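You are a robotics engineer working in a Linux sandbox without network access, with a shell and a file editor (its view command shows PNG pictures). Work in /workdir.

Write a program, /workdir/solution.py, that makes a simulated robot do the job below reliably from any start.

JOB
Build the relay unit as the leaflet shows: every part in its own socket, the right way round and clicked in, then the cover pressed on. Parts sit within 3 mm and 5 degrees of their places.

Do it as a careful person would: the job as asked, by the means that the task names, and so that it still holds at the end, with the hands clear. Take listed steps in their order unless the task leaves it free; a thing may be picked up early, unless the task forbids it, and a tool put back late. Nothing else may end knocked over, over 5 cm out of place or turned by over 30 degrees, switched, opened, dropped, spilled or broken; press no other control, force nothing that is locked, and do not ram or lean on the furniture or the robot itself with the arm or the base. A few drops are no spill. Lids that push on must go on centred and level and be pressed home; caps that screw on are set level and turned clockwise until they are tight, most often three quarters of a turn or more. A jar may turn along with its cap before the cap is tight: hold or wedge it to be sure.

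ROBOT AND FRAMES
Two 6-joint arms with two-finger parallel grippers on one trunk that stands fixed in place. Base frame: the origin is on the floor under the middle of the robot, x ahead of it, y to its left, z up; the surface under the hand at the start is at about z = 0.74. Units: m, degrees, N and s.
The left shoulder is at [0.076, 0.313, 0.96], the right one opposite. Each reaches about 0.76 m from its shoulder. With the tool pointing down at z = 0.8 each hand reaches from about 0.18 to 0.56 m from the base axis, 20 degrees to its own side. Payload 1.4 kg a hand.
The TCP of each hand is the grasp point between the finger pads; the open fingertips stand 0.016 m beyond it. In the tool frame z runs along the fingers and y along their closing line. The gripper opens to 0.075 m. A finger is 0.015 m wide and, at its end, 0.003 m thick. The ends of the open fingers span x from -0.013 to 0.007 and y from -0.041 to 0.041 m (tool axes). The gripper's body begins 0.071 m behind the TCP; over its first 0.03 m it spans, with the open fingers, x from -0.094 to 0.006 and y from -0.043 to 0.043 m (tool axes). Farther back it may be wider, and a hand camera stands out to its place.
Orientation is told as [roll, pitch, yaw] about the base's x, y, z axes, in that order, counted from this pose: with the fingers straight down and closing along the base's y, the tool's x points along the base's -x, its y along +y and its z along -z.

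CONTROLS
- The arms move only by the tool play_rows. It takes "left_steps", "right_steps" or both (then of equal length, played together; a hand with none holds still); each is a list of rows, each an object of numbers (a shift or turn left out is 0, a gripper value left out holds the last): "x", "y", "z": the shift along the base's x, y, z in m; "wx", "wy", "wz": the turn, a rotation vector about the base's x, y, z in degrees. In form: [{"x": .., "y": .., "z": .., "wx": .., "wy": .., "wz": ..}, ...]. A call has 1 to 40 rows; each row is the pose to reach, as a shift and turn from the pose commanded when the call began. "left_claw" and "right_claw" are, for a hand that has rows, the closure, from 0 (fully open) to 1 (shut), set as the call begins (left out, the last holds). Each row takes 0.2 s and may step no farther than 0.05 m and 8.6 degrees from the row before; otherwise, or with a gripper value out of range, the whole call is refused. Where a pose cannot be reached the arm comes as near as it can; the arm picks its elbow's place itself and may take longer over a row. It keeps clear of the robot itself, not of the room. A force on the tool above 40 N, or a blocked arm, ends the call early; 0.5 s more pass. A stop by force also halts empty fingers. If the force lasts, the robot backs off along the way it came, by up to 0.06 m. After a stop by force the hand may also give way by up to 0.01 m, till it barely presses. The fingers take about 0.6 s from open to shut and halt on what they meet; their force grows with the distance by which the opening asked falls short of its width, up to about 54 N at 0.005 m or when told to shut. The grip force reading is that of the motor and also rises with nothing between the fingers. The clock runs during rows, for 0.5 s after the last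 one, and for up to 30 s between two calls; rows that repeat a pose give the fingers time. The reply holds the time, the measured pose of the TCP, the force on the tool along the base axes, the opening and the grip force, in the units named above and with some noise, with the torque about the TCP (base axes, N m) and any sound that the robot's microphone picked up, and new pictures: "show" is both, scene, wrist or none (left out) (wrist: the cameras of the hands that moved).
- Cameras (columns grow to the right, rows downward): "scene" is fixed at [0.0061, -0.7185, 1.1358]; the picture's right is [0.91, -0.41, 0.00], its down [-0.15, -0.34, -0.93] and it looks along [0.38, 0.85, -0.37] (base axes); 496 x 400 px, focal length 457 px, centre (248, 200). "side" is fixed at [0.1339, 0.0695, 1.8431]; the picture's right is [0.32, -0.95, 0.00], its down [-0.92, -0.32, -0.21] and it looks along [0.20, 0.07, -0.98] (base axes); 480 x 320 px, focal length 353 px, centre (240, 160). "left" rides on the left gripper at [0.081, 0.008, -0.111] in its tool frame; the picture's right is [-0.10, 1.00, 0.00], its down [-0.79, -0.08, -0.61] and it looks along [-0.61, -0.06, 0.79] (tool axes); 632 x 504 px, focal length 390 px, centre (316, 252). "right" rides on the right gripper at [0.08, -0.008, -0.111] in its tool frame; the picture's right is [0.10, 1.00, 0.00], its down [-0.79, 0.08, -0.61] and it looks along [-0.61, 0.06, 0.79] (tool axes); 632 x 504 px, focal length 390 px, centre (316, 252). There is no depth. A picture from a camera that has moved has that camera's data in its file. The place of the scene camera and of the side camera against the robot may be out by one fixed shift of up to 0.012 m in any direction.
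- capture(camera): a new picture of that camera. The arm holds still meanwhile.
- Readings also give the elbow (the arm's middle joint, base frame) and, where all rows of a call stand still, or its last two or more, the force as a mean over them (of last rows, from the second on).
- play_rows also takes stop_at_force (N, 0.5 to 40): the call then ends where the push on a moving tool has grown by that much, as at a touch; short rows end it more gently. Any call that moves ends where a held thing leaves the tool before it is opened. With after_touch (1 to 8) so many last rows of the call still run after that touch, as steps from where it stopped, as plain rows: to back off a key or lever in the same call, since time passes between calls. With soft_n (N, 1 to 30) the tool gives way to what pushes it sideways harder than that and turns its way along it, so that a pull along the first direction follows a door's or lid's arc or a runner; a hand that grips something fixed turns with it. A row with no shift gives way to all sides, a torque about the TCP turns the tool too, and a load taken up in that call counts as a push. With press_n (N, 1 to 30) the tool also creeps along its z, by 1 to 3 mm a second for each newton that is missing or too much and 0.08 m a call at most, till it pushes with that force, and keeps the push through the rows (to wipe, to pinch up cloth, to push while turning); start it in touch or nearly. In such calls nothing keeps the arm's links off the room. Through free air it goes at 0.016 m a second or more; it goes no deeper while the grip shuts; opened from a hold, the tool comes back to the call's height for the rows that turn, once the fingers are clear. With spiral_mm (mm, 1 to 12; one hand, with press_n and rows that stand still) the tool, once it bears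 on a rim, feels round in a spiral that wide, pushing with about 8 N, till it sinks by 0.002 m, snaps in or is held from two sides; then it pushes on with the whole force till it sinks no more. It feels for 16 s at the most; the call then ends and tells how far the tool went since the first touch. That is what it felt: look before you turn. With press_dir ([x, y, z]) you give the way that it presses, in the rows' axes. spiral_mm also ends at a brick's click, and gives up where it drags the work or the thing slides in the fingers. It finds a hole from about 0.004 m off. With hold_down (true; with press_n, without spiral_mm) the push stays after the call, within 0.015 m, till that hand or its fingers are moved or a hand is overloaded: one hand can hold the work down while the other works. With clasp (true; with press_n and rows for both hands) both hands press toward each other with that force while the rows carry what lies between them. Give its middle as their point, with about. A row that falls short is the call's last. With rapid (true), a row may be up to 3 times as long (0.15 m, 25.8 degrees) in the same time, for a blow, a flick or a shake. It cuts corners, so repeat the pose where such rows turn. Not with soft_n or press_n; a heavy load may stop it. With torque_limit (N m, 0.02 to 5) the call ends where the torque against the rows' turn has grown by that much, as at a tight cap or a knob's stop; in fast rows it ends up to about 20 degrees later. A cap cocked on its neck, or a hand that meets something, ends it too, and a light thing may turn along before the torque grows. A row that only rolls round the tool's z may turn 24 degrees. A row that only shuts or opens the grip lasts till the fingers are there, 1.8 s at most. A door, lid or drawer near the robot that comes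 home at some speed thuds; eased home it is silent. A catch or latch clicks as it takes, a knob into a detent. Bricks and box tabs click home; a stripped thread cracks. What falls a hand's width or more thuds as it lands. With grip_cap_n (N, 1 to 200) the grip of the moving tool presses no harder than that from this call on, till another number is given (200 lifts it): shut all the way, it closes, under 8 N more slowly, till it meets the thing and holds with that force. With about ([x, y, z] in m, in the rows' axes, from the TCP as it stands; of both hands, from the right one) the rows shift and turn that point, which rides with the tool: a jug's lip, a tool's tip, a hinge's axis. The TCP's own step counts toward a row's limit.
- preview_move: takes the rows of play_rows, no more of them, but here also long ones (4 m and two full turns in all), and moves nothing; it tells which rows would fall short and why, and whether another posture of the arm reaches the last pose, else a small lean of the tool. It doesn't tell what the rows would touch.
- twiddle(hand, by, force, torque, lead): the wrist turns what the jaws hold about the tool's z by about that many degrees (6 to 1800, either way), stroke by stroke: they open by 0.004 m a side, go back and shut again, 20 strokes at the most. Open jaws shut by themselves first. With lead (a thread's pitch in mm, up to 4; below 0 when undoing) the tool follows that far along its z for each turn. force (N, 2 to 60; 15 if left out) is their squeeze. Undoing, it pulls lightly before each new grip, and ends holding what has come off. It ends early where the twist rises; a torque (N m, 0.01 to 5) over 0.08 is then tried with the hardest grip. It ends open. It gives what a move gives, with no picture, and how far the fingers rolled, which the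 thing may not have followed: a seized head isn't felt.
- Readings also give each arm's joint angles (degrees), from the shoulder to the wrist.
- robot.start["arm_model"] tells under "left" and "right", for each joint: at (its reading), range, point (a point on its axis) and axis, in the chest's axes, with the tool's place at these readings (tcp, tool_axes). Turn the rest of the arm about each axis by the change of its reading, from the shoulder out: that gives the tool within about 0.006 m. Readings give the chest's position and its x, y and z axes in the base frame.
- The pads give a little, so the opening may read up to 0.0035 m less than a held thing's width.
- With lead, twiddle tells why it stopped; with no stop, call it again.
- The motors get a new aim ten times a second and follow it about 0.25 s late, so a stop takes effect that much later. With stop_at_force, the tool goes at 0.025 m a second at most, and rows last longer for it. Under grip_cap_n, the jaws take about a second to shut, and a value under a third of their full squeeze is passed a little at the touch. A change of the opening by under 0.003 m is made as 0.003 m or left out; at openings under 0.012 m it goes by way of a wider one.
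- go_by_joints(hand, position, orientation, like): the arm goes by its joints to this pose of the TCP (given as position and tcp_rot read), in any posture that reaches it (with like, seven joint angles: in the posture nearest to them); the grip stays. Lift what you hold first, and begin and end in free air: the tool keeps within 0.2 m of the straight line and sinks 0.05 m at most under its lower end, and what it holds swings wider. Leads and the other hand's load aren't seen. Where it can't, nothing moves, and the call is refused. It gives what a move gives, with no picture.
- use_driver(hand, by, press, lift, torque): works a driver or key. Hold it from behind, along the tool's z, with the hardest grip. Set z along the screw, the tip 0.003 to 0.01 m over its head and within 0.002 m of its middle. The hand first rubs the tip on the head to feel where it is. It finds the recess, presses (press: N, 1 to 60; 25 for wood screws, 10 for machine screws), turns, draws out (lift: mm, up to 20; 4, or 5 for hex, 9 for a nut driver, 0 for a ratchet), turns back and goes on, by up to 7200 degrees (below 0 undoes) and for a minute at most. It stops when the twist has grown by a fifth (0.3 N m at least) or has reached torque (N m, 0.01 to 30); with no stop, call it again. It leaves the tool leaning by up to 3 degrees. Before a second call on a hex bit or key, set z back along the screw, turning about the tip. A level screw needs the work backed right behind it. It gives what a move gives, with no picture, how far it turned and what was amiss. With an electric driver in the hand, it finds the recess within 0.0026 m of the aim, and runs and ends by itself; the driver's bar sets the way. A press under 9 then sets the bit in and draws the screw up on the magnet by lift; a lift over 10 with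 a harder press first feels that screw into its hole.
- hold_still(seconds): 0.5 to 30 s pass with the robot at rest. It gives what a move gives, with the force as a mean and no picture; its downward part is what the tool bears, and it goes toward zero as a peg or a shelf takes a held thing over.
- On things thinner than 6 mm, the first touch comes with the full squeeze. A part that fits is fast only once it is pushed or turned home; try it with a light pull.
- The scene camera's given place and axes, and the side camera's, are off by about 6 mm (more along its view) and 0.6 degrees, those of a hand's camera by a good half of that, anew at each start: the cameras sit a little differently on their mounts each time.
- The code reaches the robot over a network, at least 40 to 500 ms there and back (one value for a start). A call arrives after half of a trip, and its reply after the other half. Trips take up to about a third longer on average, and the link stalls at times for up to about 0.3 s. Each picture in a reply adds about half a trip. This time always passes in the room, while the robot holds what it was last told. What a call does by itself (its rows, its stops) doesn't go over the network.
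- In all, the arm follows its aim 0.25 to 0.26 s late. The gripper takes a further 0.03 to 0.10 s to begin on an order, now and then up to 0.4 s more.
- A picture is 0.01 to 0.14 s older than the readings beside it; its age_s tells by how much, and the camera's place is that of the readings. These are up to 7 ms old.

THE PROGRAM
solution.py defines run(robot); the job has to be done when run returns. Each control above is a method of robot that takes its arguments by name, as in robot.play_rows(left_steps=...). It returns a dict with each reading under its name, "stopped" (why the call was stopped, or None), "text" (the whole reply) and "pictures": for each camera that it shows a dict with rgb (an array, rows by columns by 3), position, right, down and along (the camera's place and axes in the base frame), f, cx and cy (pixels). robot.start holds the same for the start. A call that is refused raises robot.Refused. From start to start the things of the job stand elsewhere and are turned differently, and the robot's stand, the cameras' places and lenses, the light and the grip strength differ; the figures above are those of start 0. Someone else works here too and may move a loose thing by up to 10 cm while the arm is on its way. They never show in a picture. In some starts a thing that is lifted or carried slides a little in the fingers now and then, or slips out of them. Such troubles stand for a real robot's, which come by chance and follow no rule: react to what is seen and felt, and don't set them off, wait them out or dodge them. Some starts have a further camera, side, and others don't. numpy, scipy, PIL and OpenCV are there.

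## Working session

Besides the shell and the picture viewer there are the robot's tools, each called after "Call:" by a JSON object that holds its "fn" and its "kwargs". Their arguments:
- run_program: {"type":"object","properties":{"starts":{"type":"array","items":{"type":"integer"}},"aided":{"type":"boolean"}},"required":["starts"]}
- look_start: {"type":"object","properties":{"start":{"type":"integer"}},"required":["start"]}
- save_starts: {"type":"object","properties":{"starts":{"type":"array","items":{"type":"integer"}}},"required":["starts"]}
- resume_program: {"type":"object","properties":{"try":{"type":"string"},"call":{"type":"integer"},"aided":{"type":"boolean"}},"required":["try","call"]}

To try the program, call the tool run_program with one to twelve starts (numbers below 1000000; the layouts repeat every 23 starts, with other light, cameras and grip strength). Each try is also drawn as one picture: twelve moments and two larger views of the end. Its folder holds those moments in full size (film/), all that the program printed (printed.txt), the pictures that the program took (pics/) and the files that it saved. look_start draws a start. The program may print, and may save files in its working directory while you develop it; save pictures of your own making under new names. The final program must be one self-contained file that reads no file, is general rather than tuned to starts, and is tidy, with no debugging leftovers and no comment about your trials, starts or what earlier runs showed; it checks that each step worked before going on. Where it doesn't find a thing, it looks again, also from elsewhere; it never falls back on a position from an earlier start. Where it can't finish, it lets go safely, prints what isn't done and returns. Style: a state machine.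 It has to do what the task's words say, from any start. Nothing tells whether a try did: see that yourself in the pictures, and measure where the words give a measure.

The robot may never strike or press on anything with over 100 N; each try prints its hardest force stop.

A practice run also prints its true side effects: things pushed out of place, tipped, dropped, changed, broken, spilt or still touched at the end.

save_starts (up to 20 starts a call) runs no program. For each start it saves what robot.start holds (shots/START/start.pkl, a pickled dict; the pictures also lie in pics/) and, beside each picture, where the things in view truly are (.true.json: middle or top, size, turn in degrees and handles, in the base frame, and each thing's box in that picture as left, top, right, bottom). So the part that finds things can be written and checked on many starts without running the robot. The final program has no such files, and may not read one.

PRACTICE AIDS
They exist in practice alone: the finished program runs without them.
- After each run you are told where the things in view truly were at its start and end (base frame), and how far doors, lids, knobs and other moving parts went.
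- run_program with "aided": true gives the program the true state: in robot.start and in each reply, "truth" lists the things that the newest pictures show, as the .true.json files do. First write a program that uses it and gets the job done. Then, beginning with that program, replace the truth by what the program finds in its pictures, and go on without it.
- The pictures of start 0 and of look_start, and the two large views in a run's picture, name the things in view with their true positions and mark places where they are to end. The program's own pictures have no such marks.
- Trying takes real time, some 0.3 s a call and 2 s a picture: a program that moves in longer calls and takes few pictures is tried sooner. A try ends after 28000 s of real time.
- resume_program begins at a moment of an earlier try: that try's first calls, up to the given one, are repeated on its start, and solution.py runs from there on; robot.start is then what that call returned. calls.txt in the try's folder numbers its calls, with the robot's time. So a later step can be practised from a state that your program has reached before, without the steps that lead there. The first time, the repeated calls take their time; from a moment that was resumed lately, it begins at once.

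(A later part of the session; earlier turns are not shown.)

```bash
cd /workdir; ls; wc -l src/*.py; cat src/m_job.py
```

```text
dev
old
pics
runs
shots
solution.py
src
start0
tools
view
   114 src/a_base.py
   151 src/b_shape.py
   244 src/c_models.py
   267 src/d_fit.py
   151 src/e_arm.py
   132 src/f_bench.py
   178 src/g_parts.py
   308 src/h_scene.py
   199 src/i_reach.py
   343 src/j_plan.py
   173 src/k_rig.py
   150 src/l_hand.py
   400 src/m_job.py
  2810 total
from l_hand import *

# ----------------------------------------------------------------------------- the job

BOARD_SEAT, COVER_SEAT = shift(z=23.8), shift(z=0.2)
PATIENCE = 70
# How far beyond its seat, as the camera sees it, a thing is aimed after each push that fails.
BIASES = (0.0, 0.0, 1.5, -1.5, 3.0, -3.0)
# Direction from the shoulder, reach, height over the bench and outward lean of the hand for each survey picture.
SURVEY = [(25, 260, 220, 0), (-5, 260, 220, 0), (-45, 260, 220, 0), (-30, 420, 190, 8), (-5, 420, 190, 8),
          (15, 420, 190, 8), (10, 260, 220, 0)]


class Step:
    """One line of the leaflet: a kind of thing and its seat, which for the board is in the nest and else on the board."""

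    def __init__(self, kind, place):
        self.kind, self.place = kind, place
        self.failures, self.bias = [], np.zeros(3)
        self.troubles = self.misses = self.detours = 0


def leaflet_steps():
    return ([Step(BOARD, BOARD_SEAT)]
            + [Step(RELAYS[colour], shift(x, 0, 1.2)) for colour, x in zip(RELAY_COLOURS, COLUMNS)]
            + [Step(FUSES[colour], shift(x, 39, 1.2)) for colour, x in zip(FUSE_COLOURS, COLUMNS)]
            + [Step(BLOCK, shift(x, -42, 1.2)) for x in COLUMNS]
            + [Step(SINK, shift(0, -41, 1.2)), Step(RADIO, shift(0, 39, 1.2)), Step(COVER, COVER_SEAT)])


class Job:
    """A state machine: each state is a method that returns the next one."""

    def __init__(self, robot):
        self.scene = Scene()
        self.rig = Hands(robot, self.scene)
        self.arms = self.rig.arms
        self.steps, self.patience = leaflet_steps(), PATIENCE
        self.base = self.thing = self.plan = self.origin = None

    def work(self):
        state = self.survey
        while state and self.patience > -20:
            self.patience -= 1
            try:
                state = state()
            except (Trouble, ValueError) as trouble:
                print(f"{state.__name__}: {trouble}")
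                state = self.recover
        print("Not done: " + ", ".join(step.kind.name for step in self.steps) if self.steps else "The relay unit is built.")

    # ---- helpers

    @property
    def step(self):
        return self.steps[0]

    @property
    def seat(self):
        return moved(self.base.pose @ self.step.place, self.step.bias)

    @property
    def holder(self):
        return next((arm for arm in self.arms.values() if arm.held), None)

    def misfit(self, thing):
        """How far a thing's foot is beside its seat at the worst corner, and how high over it."""
        corners = np.array([(x, y, 0) for x in (-1, 1) for y in (-1, 1)]) * (thing.kind.shape.high - thing.kind.shape.low) / 2
        misses = [carry(inverse(self.seat @ twin) @ thing.pose, corners) - corners for twin in thing.kind.twins]
        return min((np.abs(miss[:, :2]).max(), miss[:, 2].mean()) for miss in misses)

    def candidates(self):
        return [thing for thing in self.scene.things if thing.kind is self.step.kind]

    def planner(self, thing, care=1.0):
        return Planner(self.scene, self.arms, thing, self.seat, self.step.failures, care)

    def fit_base(self, view):
        self.rig.fit_thing(self.base, view, 2.0, 0.5, 0.65)
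        if self.step.kind is not BOARD:
            self.scene.fixtures["nest"].pose = self.base.pose @ inverse(BOARD_SEAT)

    def sight_seat(self, arm):
        """Find the held thing and its seat in one picture."""
        view = self.rig.look(arm)
        self.rig.fit_held(arm, view, 0.7, 2.0)
        self.fit_base(view)

    def lift(self, arm, by):
        self.rig.line(arm, moved(arm.tool, by), 7)

    # ---- states

    def survey(self):
        views = []
        for arm in (self.arms["right"], self.arms["left"]):
            self.rig.set_opening(arm, 0)
            for azimuth, reach, height, tilt in SURVEY:
                foot = shift(*shoulder(arm.name)[:2], TABLE + height) @ spin(2, azimuth * SIDE[arm.name])
                self.rig.travel(arm, foot @ shift(reach) @ spin(1, 180 - tilt))
                views.append(self.rig.look(arm))
        if not all(self.scene.find_nest(views, name) for name in SIDE):
            raise Trouble("the nest was not found")
        self.scene.find_fixtures(views)
        self.scene.find_board(views)
        self.scene.find_cover(views)
        for radius, view in itertools.product((250, 450), sorted(views, key=lambda view: view.pose[2, 3])):
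            self.scene.find_parts(view, view.pose[:3, 3], radius, False)
        self.base = self.scene.fixtures["nest"]
        return self.choose

    def choose(self):
        if not self.steps or self.patience < 0:
            return self.finish
        things = self.candidates()
        if not things:
            return self.search

        def effort(thing):
            planner = self.planner(thing)
            return planner.plan(planner.picks(thing.pose)).cost

        self.thing = min(things, key=effort) if len(things) > 1 else things[0]
        return self.inspect

    def inspect(self):
        """Look at the chosen thing from near by, until it is clear how it lies."""
        thing, scene = self.thing, self.scene
        view = self.rig.view_of(thing.middle, 170 if thing.kind.small else 280)
        scene.forget(thing)
        if not thing.kind.small:
            self.rig.fit_thing(thing, view, 4, 3)
            scene.rest(thing, view)
            scene.things.append(thing)
            return self.pick
        scene.find_parts(view, thing.middle, 25, True)
        found = [part for part in scene.things if np.linalg.norm(part.middle - thing.middle) < 25 and part.kind is thing.kind]
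        scene.refresh(view)
        if not found:
            return self.choose
        self.thing = part = min(found, key=lambda part: np.linalg.norm(part.middle - thing.middle))
        eyes = [view.pose[:3, 3]]
        trace("first", view, part.kind.shape, part.pose, part.lead, part.guesses[0].quality)  # dev
        say("first", part.lead, part.guesses[0].quality, part.pose[2, :3], part.middle)  # dev
        while len(eyes) < 4 and (part.lead < 200 or part.guesses[0].quality < 0.8):
            view = self.rig.view_of(part.middle, 170, eyes)
            eyes.append(view.pose[:3, 3])
            scene.review(part, view)
            trace("review", view, part.kind.shape, part.pose, part.lead, part.guesses[0].quality)  # dev
            say("review", part.lead, part.guesses[0].quality, part.pose[2, :3])  # dev
        return self.pick if part.plausible and part.kind is thing.kind else self.choose

    def pick(self):
        thing, rig, planner = self.thing, self.rig, self.planner(self.thing)
        plan, twist, lying = planner.plan(planner.picks(thing.pose)), np.eye(4), None
        excess = plan.cost - 10 * self.step.detours
        if thing.kind.small and excess > planner.least_cost() + planner.DETOUR:
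            rough = planner.rough_pick(thing.pose)
            if rough.cost < excess:
                plan, twist, lying = rough, inverse(thing.pose) @ rough.pose, thing.pose
                self.step.detours += 1
        if not plan.arm:
            return self.drag
        arm, grasp = plan.arm, plan.grasp
        goal = thing.pose @ twist @ grasp.pose
        back = way_out(goal)
        say("plan", arm.name, plan.state, plan.cost, "tilt", 180 - slant(goal), "grasp", grasp.cost, grasp.width, apart(twist, np.eye(4))[1])  # dev

        def locate():
            view = rig.look(arm)
            rig.fit_thing(thing, view, (2, 2, 1), (1.5, 1.5, 3))
            self.scene.rest(thing, view)
            return thing.pose @ twist @ grasp.pose

        rig.set_opening(arm, planner.pick_costs(arm, thing.pose @ twist, grasp[None], lying)[1][0])
        height = 14 if thing.kind.small else 24
        rig.travel(arm, moved(goal, (height + 16) * back))
        goal = rig.close_in(arm, locate(), locate, back, height, 1.0)
        low = gripper_points(goal[None], arm.opening)[0, :, 2].min() - carry(thing.pose, thing.kind.skin)[:, 2].min()
        touch_down = 2.5 * (low < 1.5)
        rig.line(arm, shift(z=-touch_down) @ goal, 3, 0.0 if touch_down else 0.8)
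        for _ in range(2):
            say("down", carry(arm.tool, TIP) - carry(goal, TIP), touch_down)  # dev
            if touch_down or np.linalg.norm(carry(arm.tool, TIP) - carry(goal, TIP)) < 1.6:
                break
            rig.approach(arm, goal, back)
        self.origin = thing.pose = thing.pose @ twist
        rig.take(arm, thing, grasp)
        self.lift(arm, 30 * back)
        return self.hold

    def drag(self):
        """Rake a part that can't be taken where it lies to a better place."""
        thing, rig = self.thing, self.rig
        plan = self.planner(thing).drag(thing.pose) if thing.kind.small else None
        if plan is None:
            raise Trouble(f"there is no way to take the {thing.kind.name}")
        arm, goal, pull = plan
        offset = goal[:3, 3] - thing.middle
        above = UP * (carry(thing.pose, thing.kind.skin)[:, 2].max() + 6 - carry(goal, TIP)[2])
        say("drag", arm.name, "tilt", 180 - slant(goal), pull, carry(goal, TIP) - thing.middle, arm.angles(goal))  # dev

        def locate():
            view = rig.look(arm)
            rig.fit_thing(thing, view, (2, 2, 1), (1.5, 1.5, 3))
            self.scene.rest(thing, view)
            return frame(goal[:3, :3], thing.middle + offset)

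        rig.set_opening(arm, 0)
        rig.travel(arm, moved(goal, above + 18 * UP))
        start = locate()
        for _ in range(2):
            rig.line(arm, moved(start, above), 4, 0.8)
        rig.line(arm, start, 4, 0.0)
        self.step.failures.append((arm.name, start))
        rig.rake(arm, start, pull, 1.5 if above[2] > 10 else 4.0)
        say("dragged", arm.force, carry(arm.tool, TIP) - carry(start, TIP))  # dev
        thing.pose = moved(thing.pose, 0.8 * (carry(arm.tool, TIP) - carry(start, TIP)) * (1, 1, 0))
        self.lift(arm, 35 * UP)
        return self.choose

    def hold(self):
        """See how the thing sits in the fingers, and decide what to do with it."""
        arm = self.holder
        quality = self.rig.fit_held(arm, self.rig.look(arm), 2.0, 6.0)
        if self.thing.kind.small and (quality < 0.55 or arm.opening > arm.grasp.width + 0.7):
            return self.put_aside
        self.plan = self.planner(self.thing, 0.2).plan([(arm, arm.grasp[None], np.zeros(1))])
        say("plan", arm.name, self.plan.state, self.plan.cost)  # dev
        if not self.plan.arm or self.patience < 0:
            return self.put_aside
        return {"insert": self.insert, "hand over": self.hand_over, "set down": self.set_down}[self.plan.state]

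    def hand_over(self):
        thing, rig, plan = self.thing, self.rig, self.plan
        giver, taker, offset = plan.arm, rig.other(plan.arm), np.eye(4)

        def locate():
            nonlocal offset
            offset = rig.fit_meeting(giver, taker, offset)
            thing.pose = inverse(offset) @ thing.pose
            return thing.pose @ plan.taker.pose

        rig.travel(giver, plan.pose @ giver.grasp.pose)
        goal = thing.pose @ plan.taker.pose
        back = -goal[:3, 2]
        rig.set_opening(taker, plan.taker.opened(9))
        rig.travel(taker, moved(goal, 50 * back))
        goal = locate()
        for height, tolerance in ((22, 1.0), (0, 1.0)):
            goal = rig.close_in(taker, goal, locate, back, height, tolerance)
        rig.take(taker, thing, plan.taker)
        rig.let_go(giver, 8)
        rig.line(giver, giver.tool @ shift(z=-50), 8)
        rig.travel(giver, giver.home)
        return self.hold

    def set_down(self):
        rig, plan, arm = self.rig, self.plan, self.plan.arm
        back = way_out(plan.pose @ arm.grasp.pose)
        rig.travel(arm, moved(plan.pose @ arm.grasp.pose, 30 * UP))
        rig.fit_held(arm, rig.look(arm), 1.0, 3.0)
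        rig.approach(arm, moved(plan.pose @ arm.grasp.pose, 10 * UP), UP)
        rig.line(arm, moved(plan.pose @ arm.grasp.pose, -3 * UP), 3, 0.0)
        rig.let_go(arm, 14)
        self.lift(arm, 35 * back)
        return self.choose

    def insert(self):
        """Lower the held thing onto its seat, until it stands in the middle of it."""
        thing, rig, arm, kind = self.thing, self.rig, self.plan.arm, self.thing.kind
        twin = min(kind.twins, key=lambda twin: apart(self.seat @ twin, self.plan.pose)[1])

        def locate():
            self.sight_seat(arm)
            return self.seat @ twin @ arm.grasp.pose

        rig.travel(arm, moved(self.seat @ twin @ arm.grasp.pose, (kind.depth + 22) * UP))
        goal = locate()
        for attempt in range(5):
            goal = rig.close_in(arm, goal, locate, UP, kind.depth + 6, 0.6)
            rig.line(arm, moved(goal, -2 * UP), 3, 0.0)
            goal = locate()
            beside, height = self.misfit(thing)
            say("lowered", step_to(self.seat @ twin, thing.pose) / STEP_UNITS, beside, arm.force, rig.clicks)  # dev
            tolerance = (0.9 if kind.small else 2.0) + 0.2 * attempt
            if rig.clicks or beside < tolerance + 2 * (height < kind.depth - 2.5):
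                return self.push
        raise Trouble(f"the {kind.name} did not find its seat")

    def push(self):
        """Press the thing in, lightly at first and harder only if it has found its way."""
        thing, rig, arm, step = self.thing, self.rig, self.plan.arm, self.step
        rig.lean(arm, thing.pose[:3, 3], 9)
        self.sight_seat(arm)
        beside, height = self.misfit(thing)
        say("leant", step_to(self.seat, thing.pose) / STEP_UNITS, arm.force)  # dev
        found = beside < 4 and height < thing.kind.catch + 2.7
        for newtons in (17, 23, 29):
            if found and thing.kind is not BOARD and (not rig.clicks or thing.kind is COVER):
                rig.lean(arm, thing.pose[:3, 3], newtons)
                say("pushed", newtons, arm.force, rig.clicks)  # dev
        if rig.clicks or (found and thing.kind is BOARD):
            return self.release
        rig.lean(arm, thing.pose[:3, 3], 0)
        step.misses += 1
        step.bias = BIASES[step.misses % len(BIASES)] * unit((thing.middle - (arm.tool @ inverse(arm.mount))[:3, 3]) * (1, 1, 0))
        if step.misses % 2 == 0:
            raise Trouble(f"the {thing.kind.name} did not go in")
        self.lift(arm, 22 * UP)
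        return self.hold

    def release(self):
        """Let go of the seated thing, which is now a piece of the unit; the board, which doesn't click, is looked at."""
        thing, rig, arm = self.thing, self.rig, self.plan.arm
        rig.clicks = 0
        rig.lean(arm, thing.pose[:3, 3], 0)
        rig.let_go(arm, 6)
        if thing.kind is BOARD:
            self.lift(arm, 30 * UP)
            view = rig.look(arm)
            self.fit_base(view)
            rig.fit_thing(thing, view, 2.0, 2.0)
            self.step.bias = np.zeros(3)
            say("seated", step_to(self.seat, thing.pose) / STEP_UNITS)  # dev
            if max(self.misfit(thing)) > 2.2:
                raise Trouble("the board does not lie in the nest")
            self.base = thing
        else:
            self.base.kind = self.base.kind.joined(thing.kind, self.step.place)
            self.scene.things.remove(thing)
        self.steps, self.patience = self.steps[1:], PATIENCE
        if thing.kind is not BOARD:
            self.lift(arm, 30 * UP)
        return self.choose

    def search(self):
        """Look for the present step's thing, first where it was last."""
        kind, scene = self.step.kind, self.scene
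        spots = [np.array((x, y, TABLE)) for x in range(270, 700, 140) for y in range(-480, 601, 180) if scene.on_mat((x, y)) > 0]
        last = scene.last_seen.get(kind, scene.fixtures["nest"].middle) * (1, 1, 0) + TABLE * UP
        views = []
        for spot in [last, last] + sorted(spots, key=lambda spot: np.linalg.norm(spot - last)):
            views.append(self.rig.view_of(spot, 250 if kind.small else 330, [view.pose[:3, 3] for view in views[-1:]]))
            scene.refresh(views[-1])
            if kind.small:
                scene.find_parts(views[-1], spot, 110, True)
            else:
                (scene.find_board if kind is BOARD else scene.find_cover)(views[-3:])
            if self.candidates():
                return self.choose
        raise Trouble(f"no {kind.name} is in sight")

    def recover(self):
        """Get the hands clear after a trouble, and go on from what they hold."""
        rig = self.rig
        if self.holder and rig.clicks:
            return self.release
        for arm in self.arms.values():
            if arm.held and arm.opening < max(arm.grasp.width - 4.5, 0.6):
                self.scene.forget(arm.held)
                arm.held = None
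            if not arm.held and arm.shut and arm.opening > 0.6:
                rig.set_opening(arm, min(OPEN, arm.opening + 10))
            if arm.tool[2, 3] < TABLE + 90:
                if self.steps:
                    self.step.failures.append((arm.name, arm.tool))
                rig.lean(arm, arm.tool[:3, 3], 0)
                self.lift(arm, 35 * UP + (15 * (arm.tool[0, 3] < 350), 0, 0))
        if self.holder:
            self.step.troubles += 1
            return self.hold if self.step.troubles % 3 else self.put_aside
        if self.base is None:
            self.patience -= PATIENCE // 3
            return self.survey if self.patience > 0 else self.finish
        return self.choose

    def put_aside(self):
        """Lay the held thing down: a part on a free spot, however it sits in the fingers, a big thing where it was."""
        rig, thing, arm = self.rig, self.thing, self.holder
        if not thing.kind.small:
            self.plan = Plan(0, arm, arm.grasp, "set down", self.origin)
            return self.set_down
        spot = min(self.planner(thing).free_spots(), key=lambda spot: abs(np.linalg.norm(spot - shoulder(arm.name)) - 440))
        x, y, _ = spot - shoulder(arm.name)
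        goal = shift(*spot) @ spin(2, math.degrees(math.atan2(y, x))) @ spin(1, 180) @ shift(*-TIP)
        rig.travel(arm, moved(goal, 55 * UP))
        rig.line(arm, moved(goal, -6 * UP), 5, 0.0)
        rig.let_go(arm, 20)
        self.lift(arm, 45 * UP)
        self.scene.forget(thing)
        return self.choose

    def finish(self):
        for arm in self.arms.values():
            self.rig.travel(arm, arm.home)


def run(robot):
    Job(robot).work()
```

```bash
cd /workdir; cat src/k_rig.py src/l_hand.py
```

```text
from j_plan import *

# ----------------------------------------------------------------------------- the robot's controls

STRAY_THINGS = box(3000, 3000, TABLE - 200, TABLE + 32)


class Trouble(Exception):
    """A move or a check did not go as it should."""


def camera_pose(picture):
    along = unit(picture["along"])
    right = unit(np.cross(picture["down"], along))
    return frame(np.c_[right, np.cross(along, right), along], 1000 * np.array(picture["position"]))


def between(start, goal, mm, degrees=4.0):
    """Poses along the straight line to a goal, so far apart at most."""
    count = math.ceil(max(*np.divide(apart(start, goal), (mm, degrees)), 1))
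    return [blend(start, goal, (i + 1) / count) for i in range(count)]


class Rig:
    """Moves the arms to true poses and takes pictures."""

    def __init__(self, robot, scene):
        self.robot, self.scene = robot, scene
        self.arms = {name: Arm(name, scene.calibration) for name in SIDE}
        self.clicks = 0
        self.note(robot.start)
        for arm in self.arms.values():
            arm.aim = arm.reading
            self.find_mount(arm, robot.start["pictures"][arm.name])

    def other(self, arm):
        return self.arms[OTHER[arm.name]]

    def note(self, reply):
        for name, arm in self.arms.items():
            roll, pitch, yaw = reply[name + "_tcp_rot"]
            turned = spin(2, yaw) @ spin(1, pitch) @ spin(0, roll) @ spin(1, 180)
            arm.reading = shift(*1000 * np.array(reply[name + "_position"])) @ turned
            arm.opening = 1000 * reply[name + "_opening"]
            arm.force = np.array(reply[name + "_contact_force"])
            if arm.held:
                arm.held.pose = arm.tool @ inverse(arm.grasp.pose)

    @staticmethod
    def find_mount(arm, picture):
        """Find where the camera truly sits, from its view of the open fingers."""
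        nominal = inverse(camera_pose(picture)) @ arm.reading
        view = View(picture, np.eye(4))
        view.blockers = [(PALM, nominal)]
        fits = [fit_pose(fingers_shape(OPEN), nominal @ shift(x, y), [view], (14, 7, 3, 2), nominal, stiffness(3, 0.3), blind=0)
                for x, y in itertools.product((-3, 0, 3), repeat=2)]
        arm.mount = max(fits, key=lambda fit: fit.quality).pose

    def look(self, arm):
        picture = self.robot.capture(camera=arm.name)["pictures"][arm.name]
        view = View(picture, None)
        view.hand, view.mount, view.joints = arm.name, arm.mount, joints_for(arm.name, arm.reading)
        view.blockers = [(fingers_shape(round(2 * arm.opening) / 2), arm.mount), (PALM, arm.mount)]
        self.scene.place_views([view])
        view.number = self.robot.n  # dev
        if balance(view):
            arm.gain = view.gain
        view.gain = arm.gain
        return view

    def play(self, arm, aims, **options):
        """Play rows through poses, given as readings; return why they ended early, if they did."""
        rows = []
        for aim in sum((between(a, b, 48, 8.3) for a, b in zip([arm.aim, *aims], aims)), []):
            step = np.r_[(aim[:3, 3] - arm.aim[:3, 3]) / 1000, np.degrees(turn_of(aim[:3, :3] @ arm.aim[:3, :3].T))]
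            rows.append(dict(zip(("x", "y", "z", "wx", "wy", "wz"), step.tolist())))
        try:
            reply = self.robot.play_rows(**{arm.name + "_steps": rows}, **options)
        except self.robot.Refused as refusal:
            raise Trouble(f"a move was refused: {refusal}") from refusal
        self.note(reply)
        self.clicks += any(sound in reply["text"] for sound in ("snap", "click"))
        stopped = reply["stopped"] or ("out of reach" if "out of reach" in reply["text"] else None)
        arm.aim = arm.reading if stopped else aims[-1]
        return stopped

    def follow(self, arm, poses, learn=0.6):
        """Move through true poses; a share of what the arm falls short by is made up for in the next move."""
        aims = [self.scene.calibration.reading_for(arm.name, pose) for pose in poses]
        aims.append(aims[-1])
        for first in range(0, len(aims), 24):
            stopped = self.play(arm, aims[first:first + 24])
            if stopped:
                raise Trouble(f"the {arm.name} arm was stopped: {stopped}")
        arm.aim = blend(arm.aim, arm.reading, learn)

    def line(self, arm, goal, mm=12.0, learn=0.6):
        """Move straight to a pose, by so many mm a row."""
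        self.follow(arm, between(arm.tool, goal, mm), learn)

    def approach(self, arm, goal, back):
        """Come to a pose slowly from behind it, so that the joints' friction leaves the same error each time."""
        behind = moved(goal, 14 * back)
        self.follow(arm, between(arm.tool, behind, 12) + between(behind, goal, 3), 0.8)

    @staticmethod
    def bent(arm, reading, point, newtons):
        """The joint angles to aim at so that a point in the tool's frame pushes down: the joints are springs."""
        joints = joints_for(arm.name, reading)
        levers = (step_map(shift(*point)) @ jacobian(links(arm.name, joints)))[:3] / 1000
        bend = np.degrees(np.degrees(-newtons * reading[2, :3] @ levers) / JOINT_STIFFNESS)
        return joints + bend * min(1, 165 / (apart(reading, links(arm.name, joints + bend)[-1])[0] + 1e-9))

    def lean(self, arm, point, newtons):
        """Push down at a point where the hand bears on something."""
        start, goal = joints_for(arm.name, arm.aim), self.bent(arm, arm.reading, carry(inverse(arm.tool), point), newtons)
        distance, degrees = apart(arm.aim, links(arm.name, goal)[-1])
        count = math.ceil(max(distance / 14, degrees / 2.5, 2))
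        shares = np.minimum(1, np.arange(1, count + 3) / count)[:, None]
        self.play(arm, list(links(arm.name, start + shares * (goal - start))[-1]))

    def rake(self, arm, start, pull, newtons):
        """Draw the fingertips from a pose along the bench while they push down, and make up for what they lag behind."""
        first, done, more = arm.tool, np.zeros(3), pull
        for _ in range(2):
            poses = [moved(start, done)] * 2 + between(moved(start, done), moved(start, done + more), 7)
            readings = [self.scene.calibration.reading_for(arm.name, pose) for pose in poses + poses[-1:]]
            self.play(arm, [links(arm.name, self.bent(arm, reading, TIP, newtons))[-1] for reading in readings])
            lag = (pull + carry(first, TIP) - carry(arm.tool, TIP)) @ unit(pull)
            done, more = done + more, unit(pull) * np.clip(lag, 1, 25)
        self.lean(arm, carry(arm.tool, TIP), 0)

    def set_opening(self, arm, opening):
        arm.shut = opening == 0
        self.play(arm, [arm.aim], **{arm.name + "_claw": float(1 - opening / OPEN)})

    def route(self, arm, goal):
        """Poses along a free way to a goal, or None; an empty hand that might be in the way goes home first."""
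        other, start, leaflet = self.other(arm), arm.tool, self.scene.fixtures.get("leaflet")
        if not other.held and apart(other.tool, other.home)[0] > 30 and not np.allclose(goal, arm.home):
            self.travel(other, other.home)
        groups = [FURNITURE, self.scene.solids([arm.held, leaflet]), leaflet.solids() if leaflet else [], [STRAY_THINGS]]
        raised = [shift(z=height) @ pose for height in (40, 90) for pose in (start, goal)]
        middle = shift(270, SIDE[arm.name] * 180, TABLE + 200) @ spin(2, SIDE[arm.name] * -30) @ spin(1, 180)
        drawn_in = moved(start, 50 * UP + 110 * unit((shoulder(arm.name) - start[:3, 3]) * (1, 1, 0)))
        detours = ([], raised[:2], raised[2:], [middle], [drawn_in], [arm.home], [raised[0], arm.home, raised[1]])
        for (wanted, count), stops in itertools.product(((22, 4), (10, 4), (3, 3)), detours):
            poses = [start, *stops, goal]
            ways = (arm.way(a, b, groups[:count], other, wanted) for a, b in zip(poses, poses[1:]))
            legs = list(itertools.takewhile(bool, ways))
            if len(legs) > len(stops):
                return sum(legs, [])
        return None

    def travel(self, arm, goal):
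        poses = self.route(arm, goal)
        if poses is None:
            raise Trouble(f"the {arm.name} arm found no free way")
        self.follow(arm, poses)

    def view_of(self, point, distance, earlier=()):
        """Look at a point with the free hand that sees it best."""
        options = []
        for arm in self.arms.values():
            if not arm.held:
                poses, costs = arm.viewpoints(point, distance, FURNITURE + self.scene.solids(), earlier)
                options += [(costs[i], arm, poses[i]) for i in np.argsort(costs)[:3] if np.isfinite(costs[i])]
        for _, arm, pose in sorted(options, key=lambda option: option[0]):
            poses = self.route(arm, pose)
            if poses:
                self.follow(arm, poses)
                return self.look(arm)
        raise Trouble("no hand can see the spot")
from k_rig import *

# ----------------------------------------------------------------------------- working by sight


def squared(kind, grip, pose):
    """The tool's pose in a thing's frame, turned and shifted so that the pads lie on the faces of a grip."""
    axis, solid = kind.grips[grip]
    touch = carry(pose, (0, 0, 10))
    closing = np.eye(3)[axis] * np.sign(pose[axis, 1])
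    centred = np.where(np.arange(3) == axis, (solid.low + solid.high) / 2, touch)
    fingers = unit(pose[:3, 2] - closing * (pose[:3, 2] @ closing))
    return frame(np.c_[np.cross(closing, fingers), closing, fingers], centred - 10 * fingers)


def single_grasp(kind, grip, pose):
    return Grasps(kind, pose[None], np.array([grip]))[0]


def grip_trust(grasp, mm, degrees):
    """Information matrix of a held thing's pose: it can only slide and turn between the pads.

    A thin thing is seen edge on, which does not show its turn; that is left as it was.
    """
    to_touch = step_map(grasp.pose @ shift(z=10))
    return to_touch.T @ stiffness((mm, 0.15, mm), (0.4, degrees if grasp.width > 8 else 0.05, 0.4)) @ to_touch


def ray_doubt(pose, point, eye, across, along, degrees):
    """Covariance of a pose of which a point is known better across a camera's ray than along it."""
    ray, back = unit(carry(pose, point) - eye) @ pose[:3, :3], step_map(shift(*-point))
    doubt = np.linalg.inv(stiffness(across, degrees))
    doubt[:3, :3] += along ** 2 * np.outer(ray, ray)
    return back @ doubt @ back.T


def best_fit(fits, enough):
    """The first fit that is good enough, else the best."""
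    best = None
    for fit in fits:
        if best is None or fit.quality > best.quality + 0.03:
            best = fit
        if best.quality > enough:
            break
    return best


class Hands(Rig):
    """Takes, follows and releases things with the help of the hands' cameras."""

    def close_in(self, arm, goal, locate, back, height, tolerance):
        """Bring the tool to a height behind a pose, which locate finds anew each time; return that pose."""
        for attempt in range(6):
            self.approach(arm, moved(goal, height * back), back)
            goal = locate()
            miss = carry(goal, TIP) + height * back - carry(arm.tool, TIP)
            say("close in", height, miss, np.linalg.norm(np.cross(miss, back)), apart(goal, arm.tool)[1])  # dev
            worst = max(np.linalg.norm(np.cross(miss, back)), abs(miss @ back) / 3, apart(goal, arm.tool)[1] / 2)
            if worst < tolerance * (1 + 0.2 * attempt):
                break
        return goal

    def take(self, arm, thing, grasp):
        """Shut the fingers on a thing that lies between them."""
        pose = inverse(thing.pose) @ arm.tool
        self.set_opening(arm, 0)
        say("gripped", arm.opening, "of", grasp.width, "off", step_to(grasp.pose, pose) / STEP_UNITS)  # dev
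        if not max(grasp.width - 4.5, 0.6) < arm.opening < grasp.width + 4.5:
            raise Trouble(f"the fingers did not close on the {thing.kind.name} as they should")
        arm.held, arm.grasp = thing, single_grasp(grasp.kind, grasp.grip, squared(grasp.kind, grasp.grip, pose))
        thing.in_hand = True

    def let_go(self, arm, by):
        self.set_opening(arm, arm.grasp.opened(by))
        arm.held.in_hand, arm.held = self.other(arm).held is arm.held, None

    @staticmethod
    def held_at(arm, view, pose):
        arm.grasp, arm.held.pose = single_grasp(arm.held.kind, arm.grasp.grip, inverse(pose) @ view.tool), pose

    def fit_held(self, arm, view, mm, degrees):
        """Find the held thing between the fingers and tell how well; unless it has slid, its distance counts only in part."""
        kind, grasp = arm.held.kind, arm.grasp
        if arm.opening < max(grasp.width - 4.5, 0.6):
            raise Trouble(f"the {kind.name} has left the fingers")
        square = single_grasp(kind, grasp.grip, squared(kind, grasp.grip, grasp.pose))
        prior, trust = view.tool @ inverse(square.pose), grip_trust(square, mm, degrees)
        starts = (view.tool @ shift(x, 0, z + 10) @ spin(1, angle) @ shift(z=-10) @ inverse(grasp.pose)
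                  for angle, x, z in itertools.product((0, -12, 12), (0, -4, 4), (0, -4, 4)))
        best = best_fit((fit_pose(kind.shape, start, [view], (8, 4, 2), prior, trust / 4 if number else trust)
                         for number, start in enumerate(starts)), 0.72)
        trace("held", view, kind.shape, best.pose, best.quality)  # dev
        say("held", best.quality, step_to(grasp.pose, inverse(best.pose) @ view.tool) / STEP_UNITS)  # dev
        if best.quality < 0.38:
            raise Trouble(f"the {kind.name} in the hand could not be made out")
        middle = carry(best.pose, kind.shape.middle)
        ray, change = unit(middle - view.pose[:3, 3]), middle - carry(prior, kind.shape.middle)
        if kind.small and np.linalg.norm(np.cross(change, ray)) < max(0.8, mm):
            best.pose = moved(best.pose, -0.6 * (change @ ray) * ray)
        self.held_at(arm, view, best.pose)
        return best.quality

    def fit_thing(self, thing, view, mm, degrees, good=0.7):
        """Find a thing that stands still near its known pose."""
        trust = np.linalg.inv(about_middle(thing.kind, thing.pose, mm, degrees))
        others = [(other.kind.shape, other.pose) for other in self.scene.everything([thing])
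                  if other.kind is not LEAFLET and np.linalg.norm(other.middle - thing.middle) < thing.kind.radius + 30]
        best = best_fit((fit_pose(thing.kind.shape, thing.pose, [view], reaches, thing.pose, trust, others, len(reaches) - 2)
                         for reaches in ((6, 3, 2), (18, 9, 4, 2))), good)
        trace("thing", view, thing.kind.shape, best.pose, best.quality)  # dev
        say("thing", thing.kind.name, best.quality, step_to(thing.pose, best.pose) / STEP_UNITS)  # dev
        if best.quality < good - 0.15:
            raise Trouble(f"the {thing.kind.name} is not where it was")
        thing.pose = best.pose

    def fit_meeting(self, giver, taker, offset):
        """Find an offered thing and each hand's fingers in the two hands' pictures.

        offset carries the taker's poses into the giver's frame; it is returned anew.
        """
        own, theirs, thing = self.look(giver), self.look(taker), giver.held
        shapes = {arm: fingers_shape(round(2 * arm.opening) / 2) for arm in (giver, taker)} | {thing: thing.kind.shape}
        poses = {giver: own.tool, taker: offset @ theirs.tool, thing: own.tool @ inverse(giver.grasp.pose)}
        info = np.zeros((12, 12))
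        info[:6, :6], info[6:, 6:] = grip_trust(giver.grasp, 2.0, 3.0), stiffness(3.0, 0.7)
        for view, target in ((theirs, giver), (own, taker), (own, thing), (theirs, thing)):
            theirs.pose, pose = poses[taker] @ inverse(taker.mount), poses[target]
            rows = np.c_[np.eye(6) * (target is thing), np.eye(6) * (target is taker)]
            rows[:, 6:] -= step_map(inverse(poses[taker]) @ pose) * (view is theirs)
            point, along, degrees = (thing.kind.shape.middle, 2.5, 1.0) if target is thing else (TIP, 6.0, 2.0)
            noise = ray_doubt(pose, point, view.pose[:3, 3], 0.25, along, degrees)
            trust = np.linalg.inv(rows @ np.linalg.inv(info) @ rows.T + noise / 4)
            others = [(shapes[key], poses[key]) for key in poses if key not in (target, self.arms[view.hand])]
            ray = unit(pose[:3, 3] - (own if view is theirs else theirs).pose[:3, 3])
            offsets, reaches = [0 * ray, -2.5 * ray, 2.5 * ray], (12, 6, 3, 2)
            if target is thing:
                offsets, reaches = offsets + [mm * axis for axis in view.pose[:3, :2].T for mm in (-5, 5)], reaches[1:]
            fit = best_fit((fit_pose(shapes[target], moved(pose, by), [view], reaches, pose, trust, others) for by in offsets), 0.78)
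            trace("meet", view, shapes[target], fit.pose, fit.quality)  # dev
            say("meet", view.hand[0], target is thing, fit.count, fit.quality, (carry(fit.pose, point) - carry(pose, point)) @ view.pose[:3, :3])  # dev
            if fit.quality > (0.45 if target is thing else 0.6):
                weight = np.linalg.inv(4 * np.linalg.inv(fit.info + stiffness(50, 30)) + noise)
                info += rows.T @ weight @ rows
                change = np.linalg.solve(info, rows.T @ weight @ step_to(pose, fit.pose))
                poses[thing], poses[taker] = nudge(poses[thing], change[:6]), nudge(poses[taker], change[6:])
            elif view is own and target is thing:
                self.fit_held(giver, own, 2.0, 6.0)
                poses[thing] = thing.pose
        self.held_at(giver, own, poses[thing])
        return poses[taker] @ inverse(theirs.tool)
```

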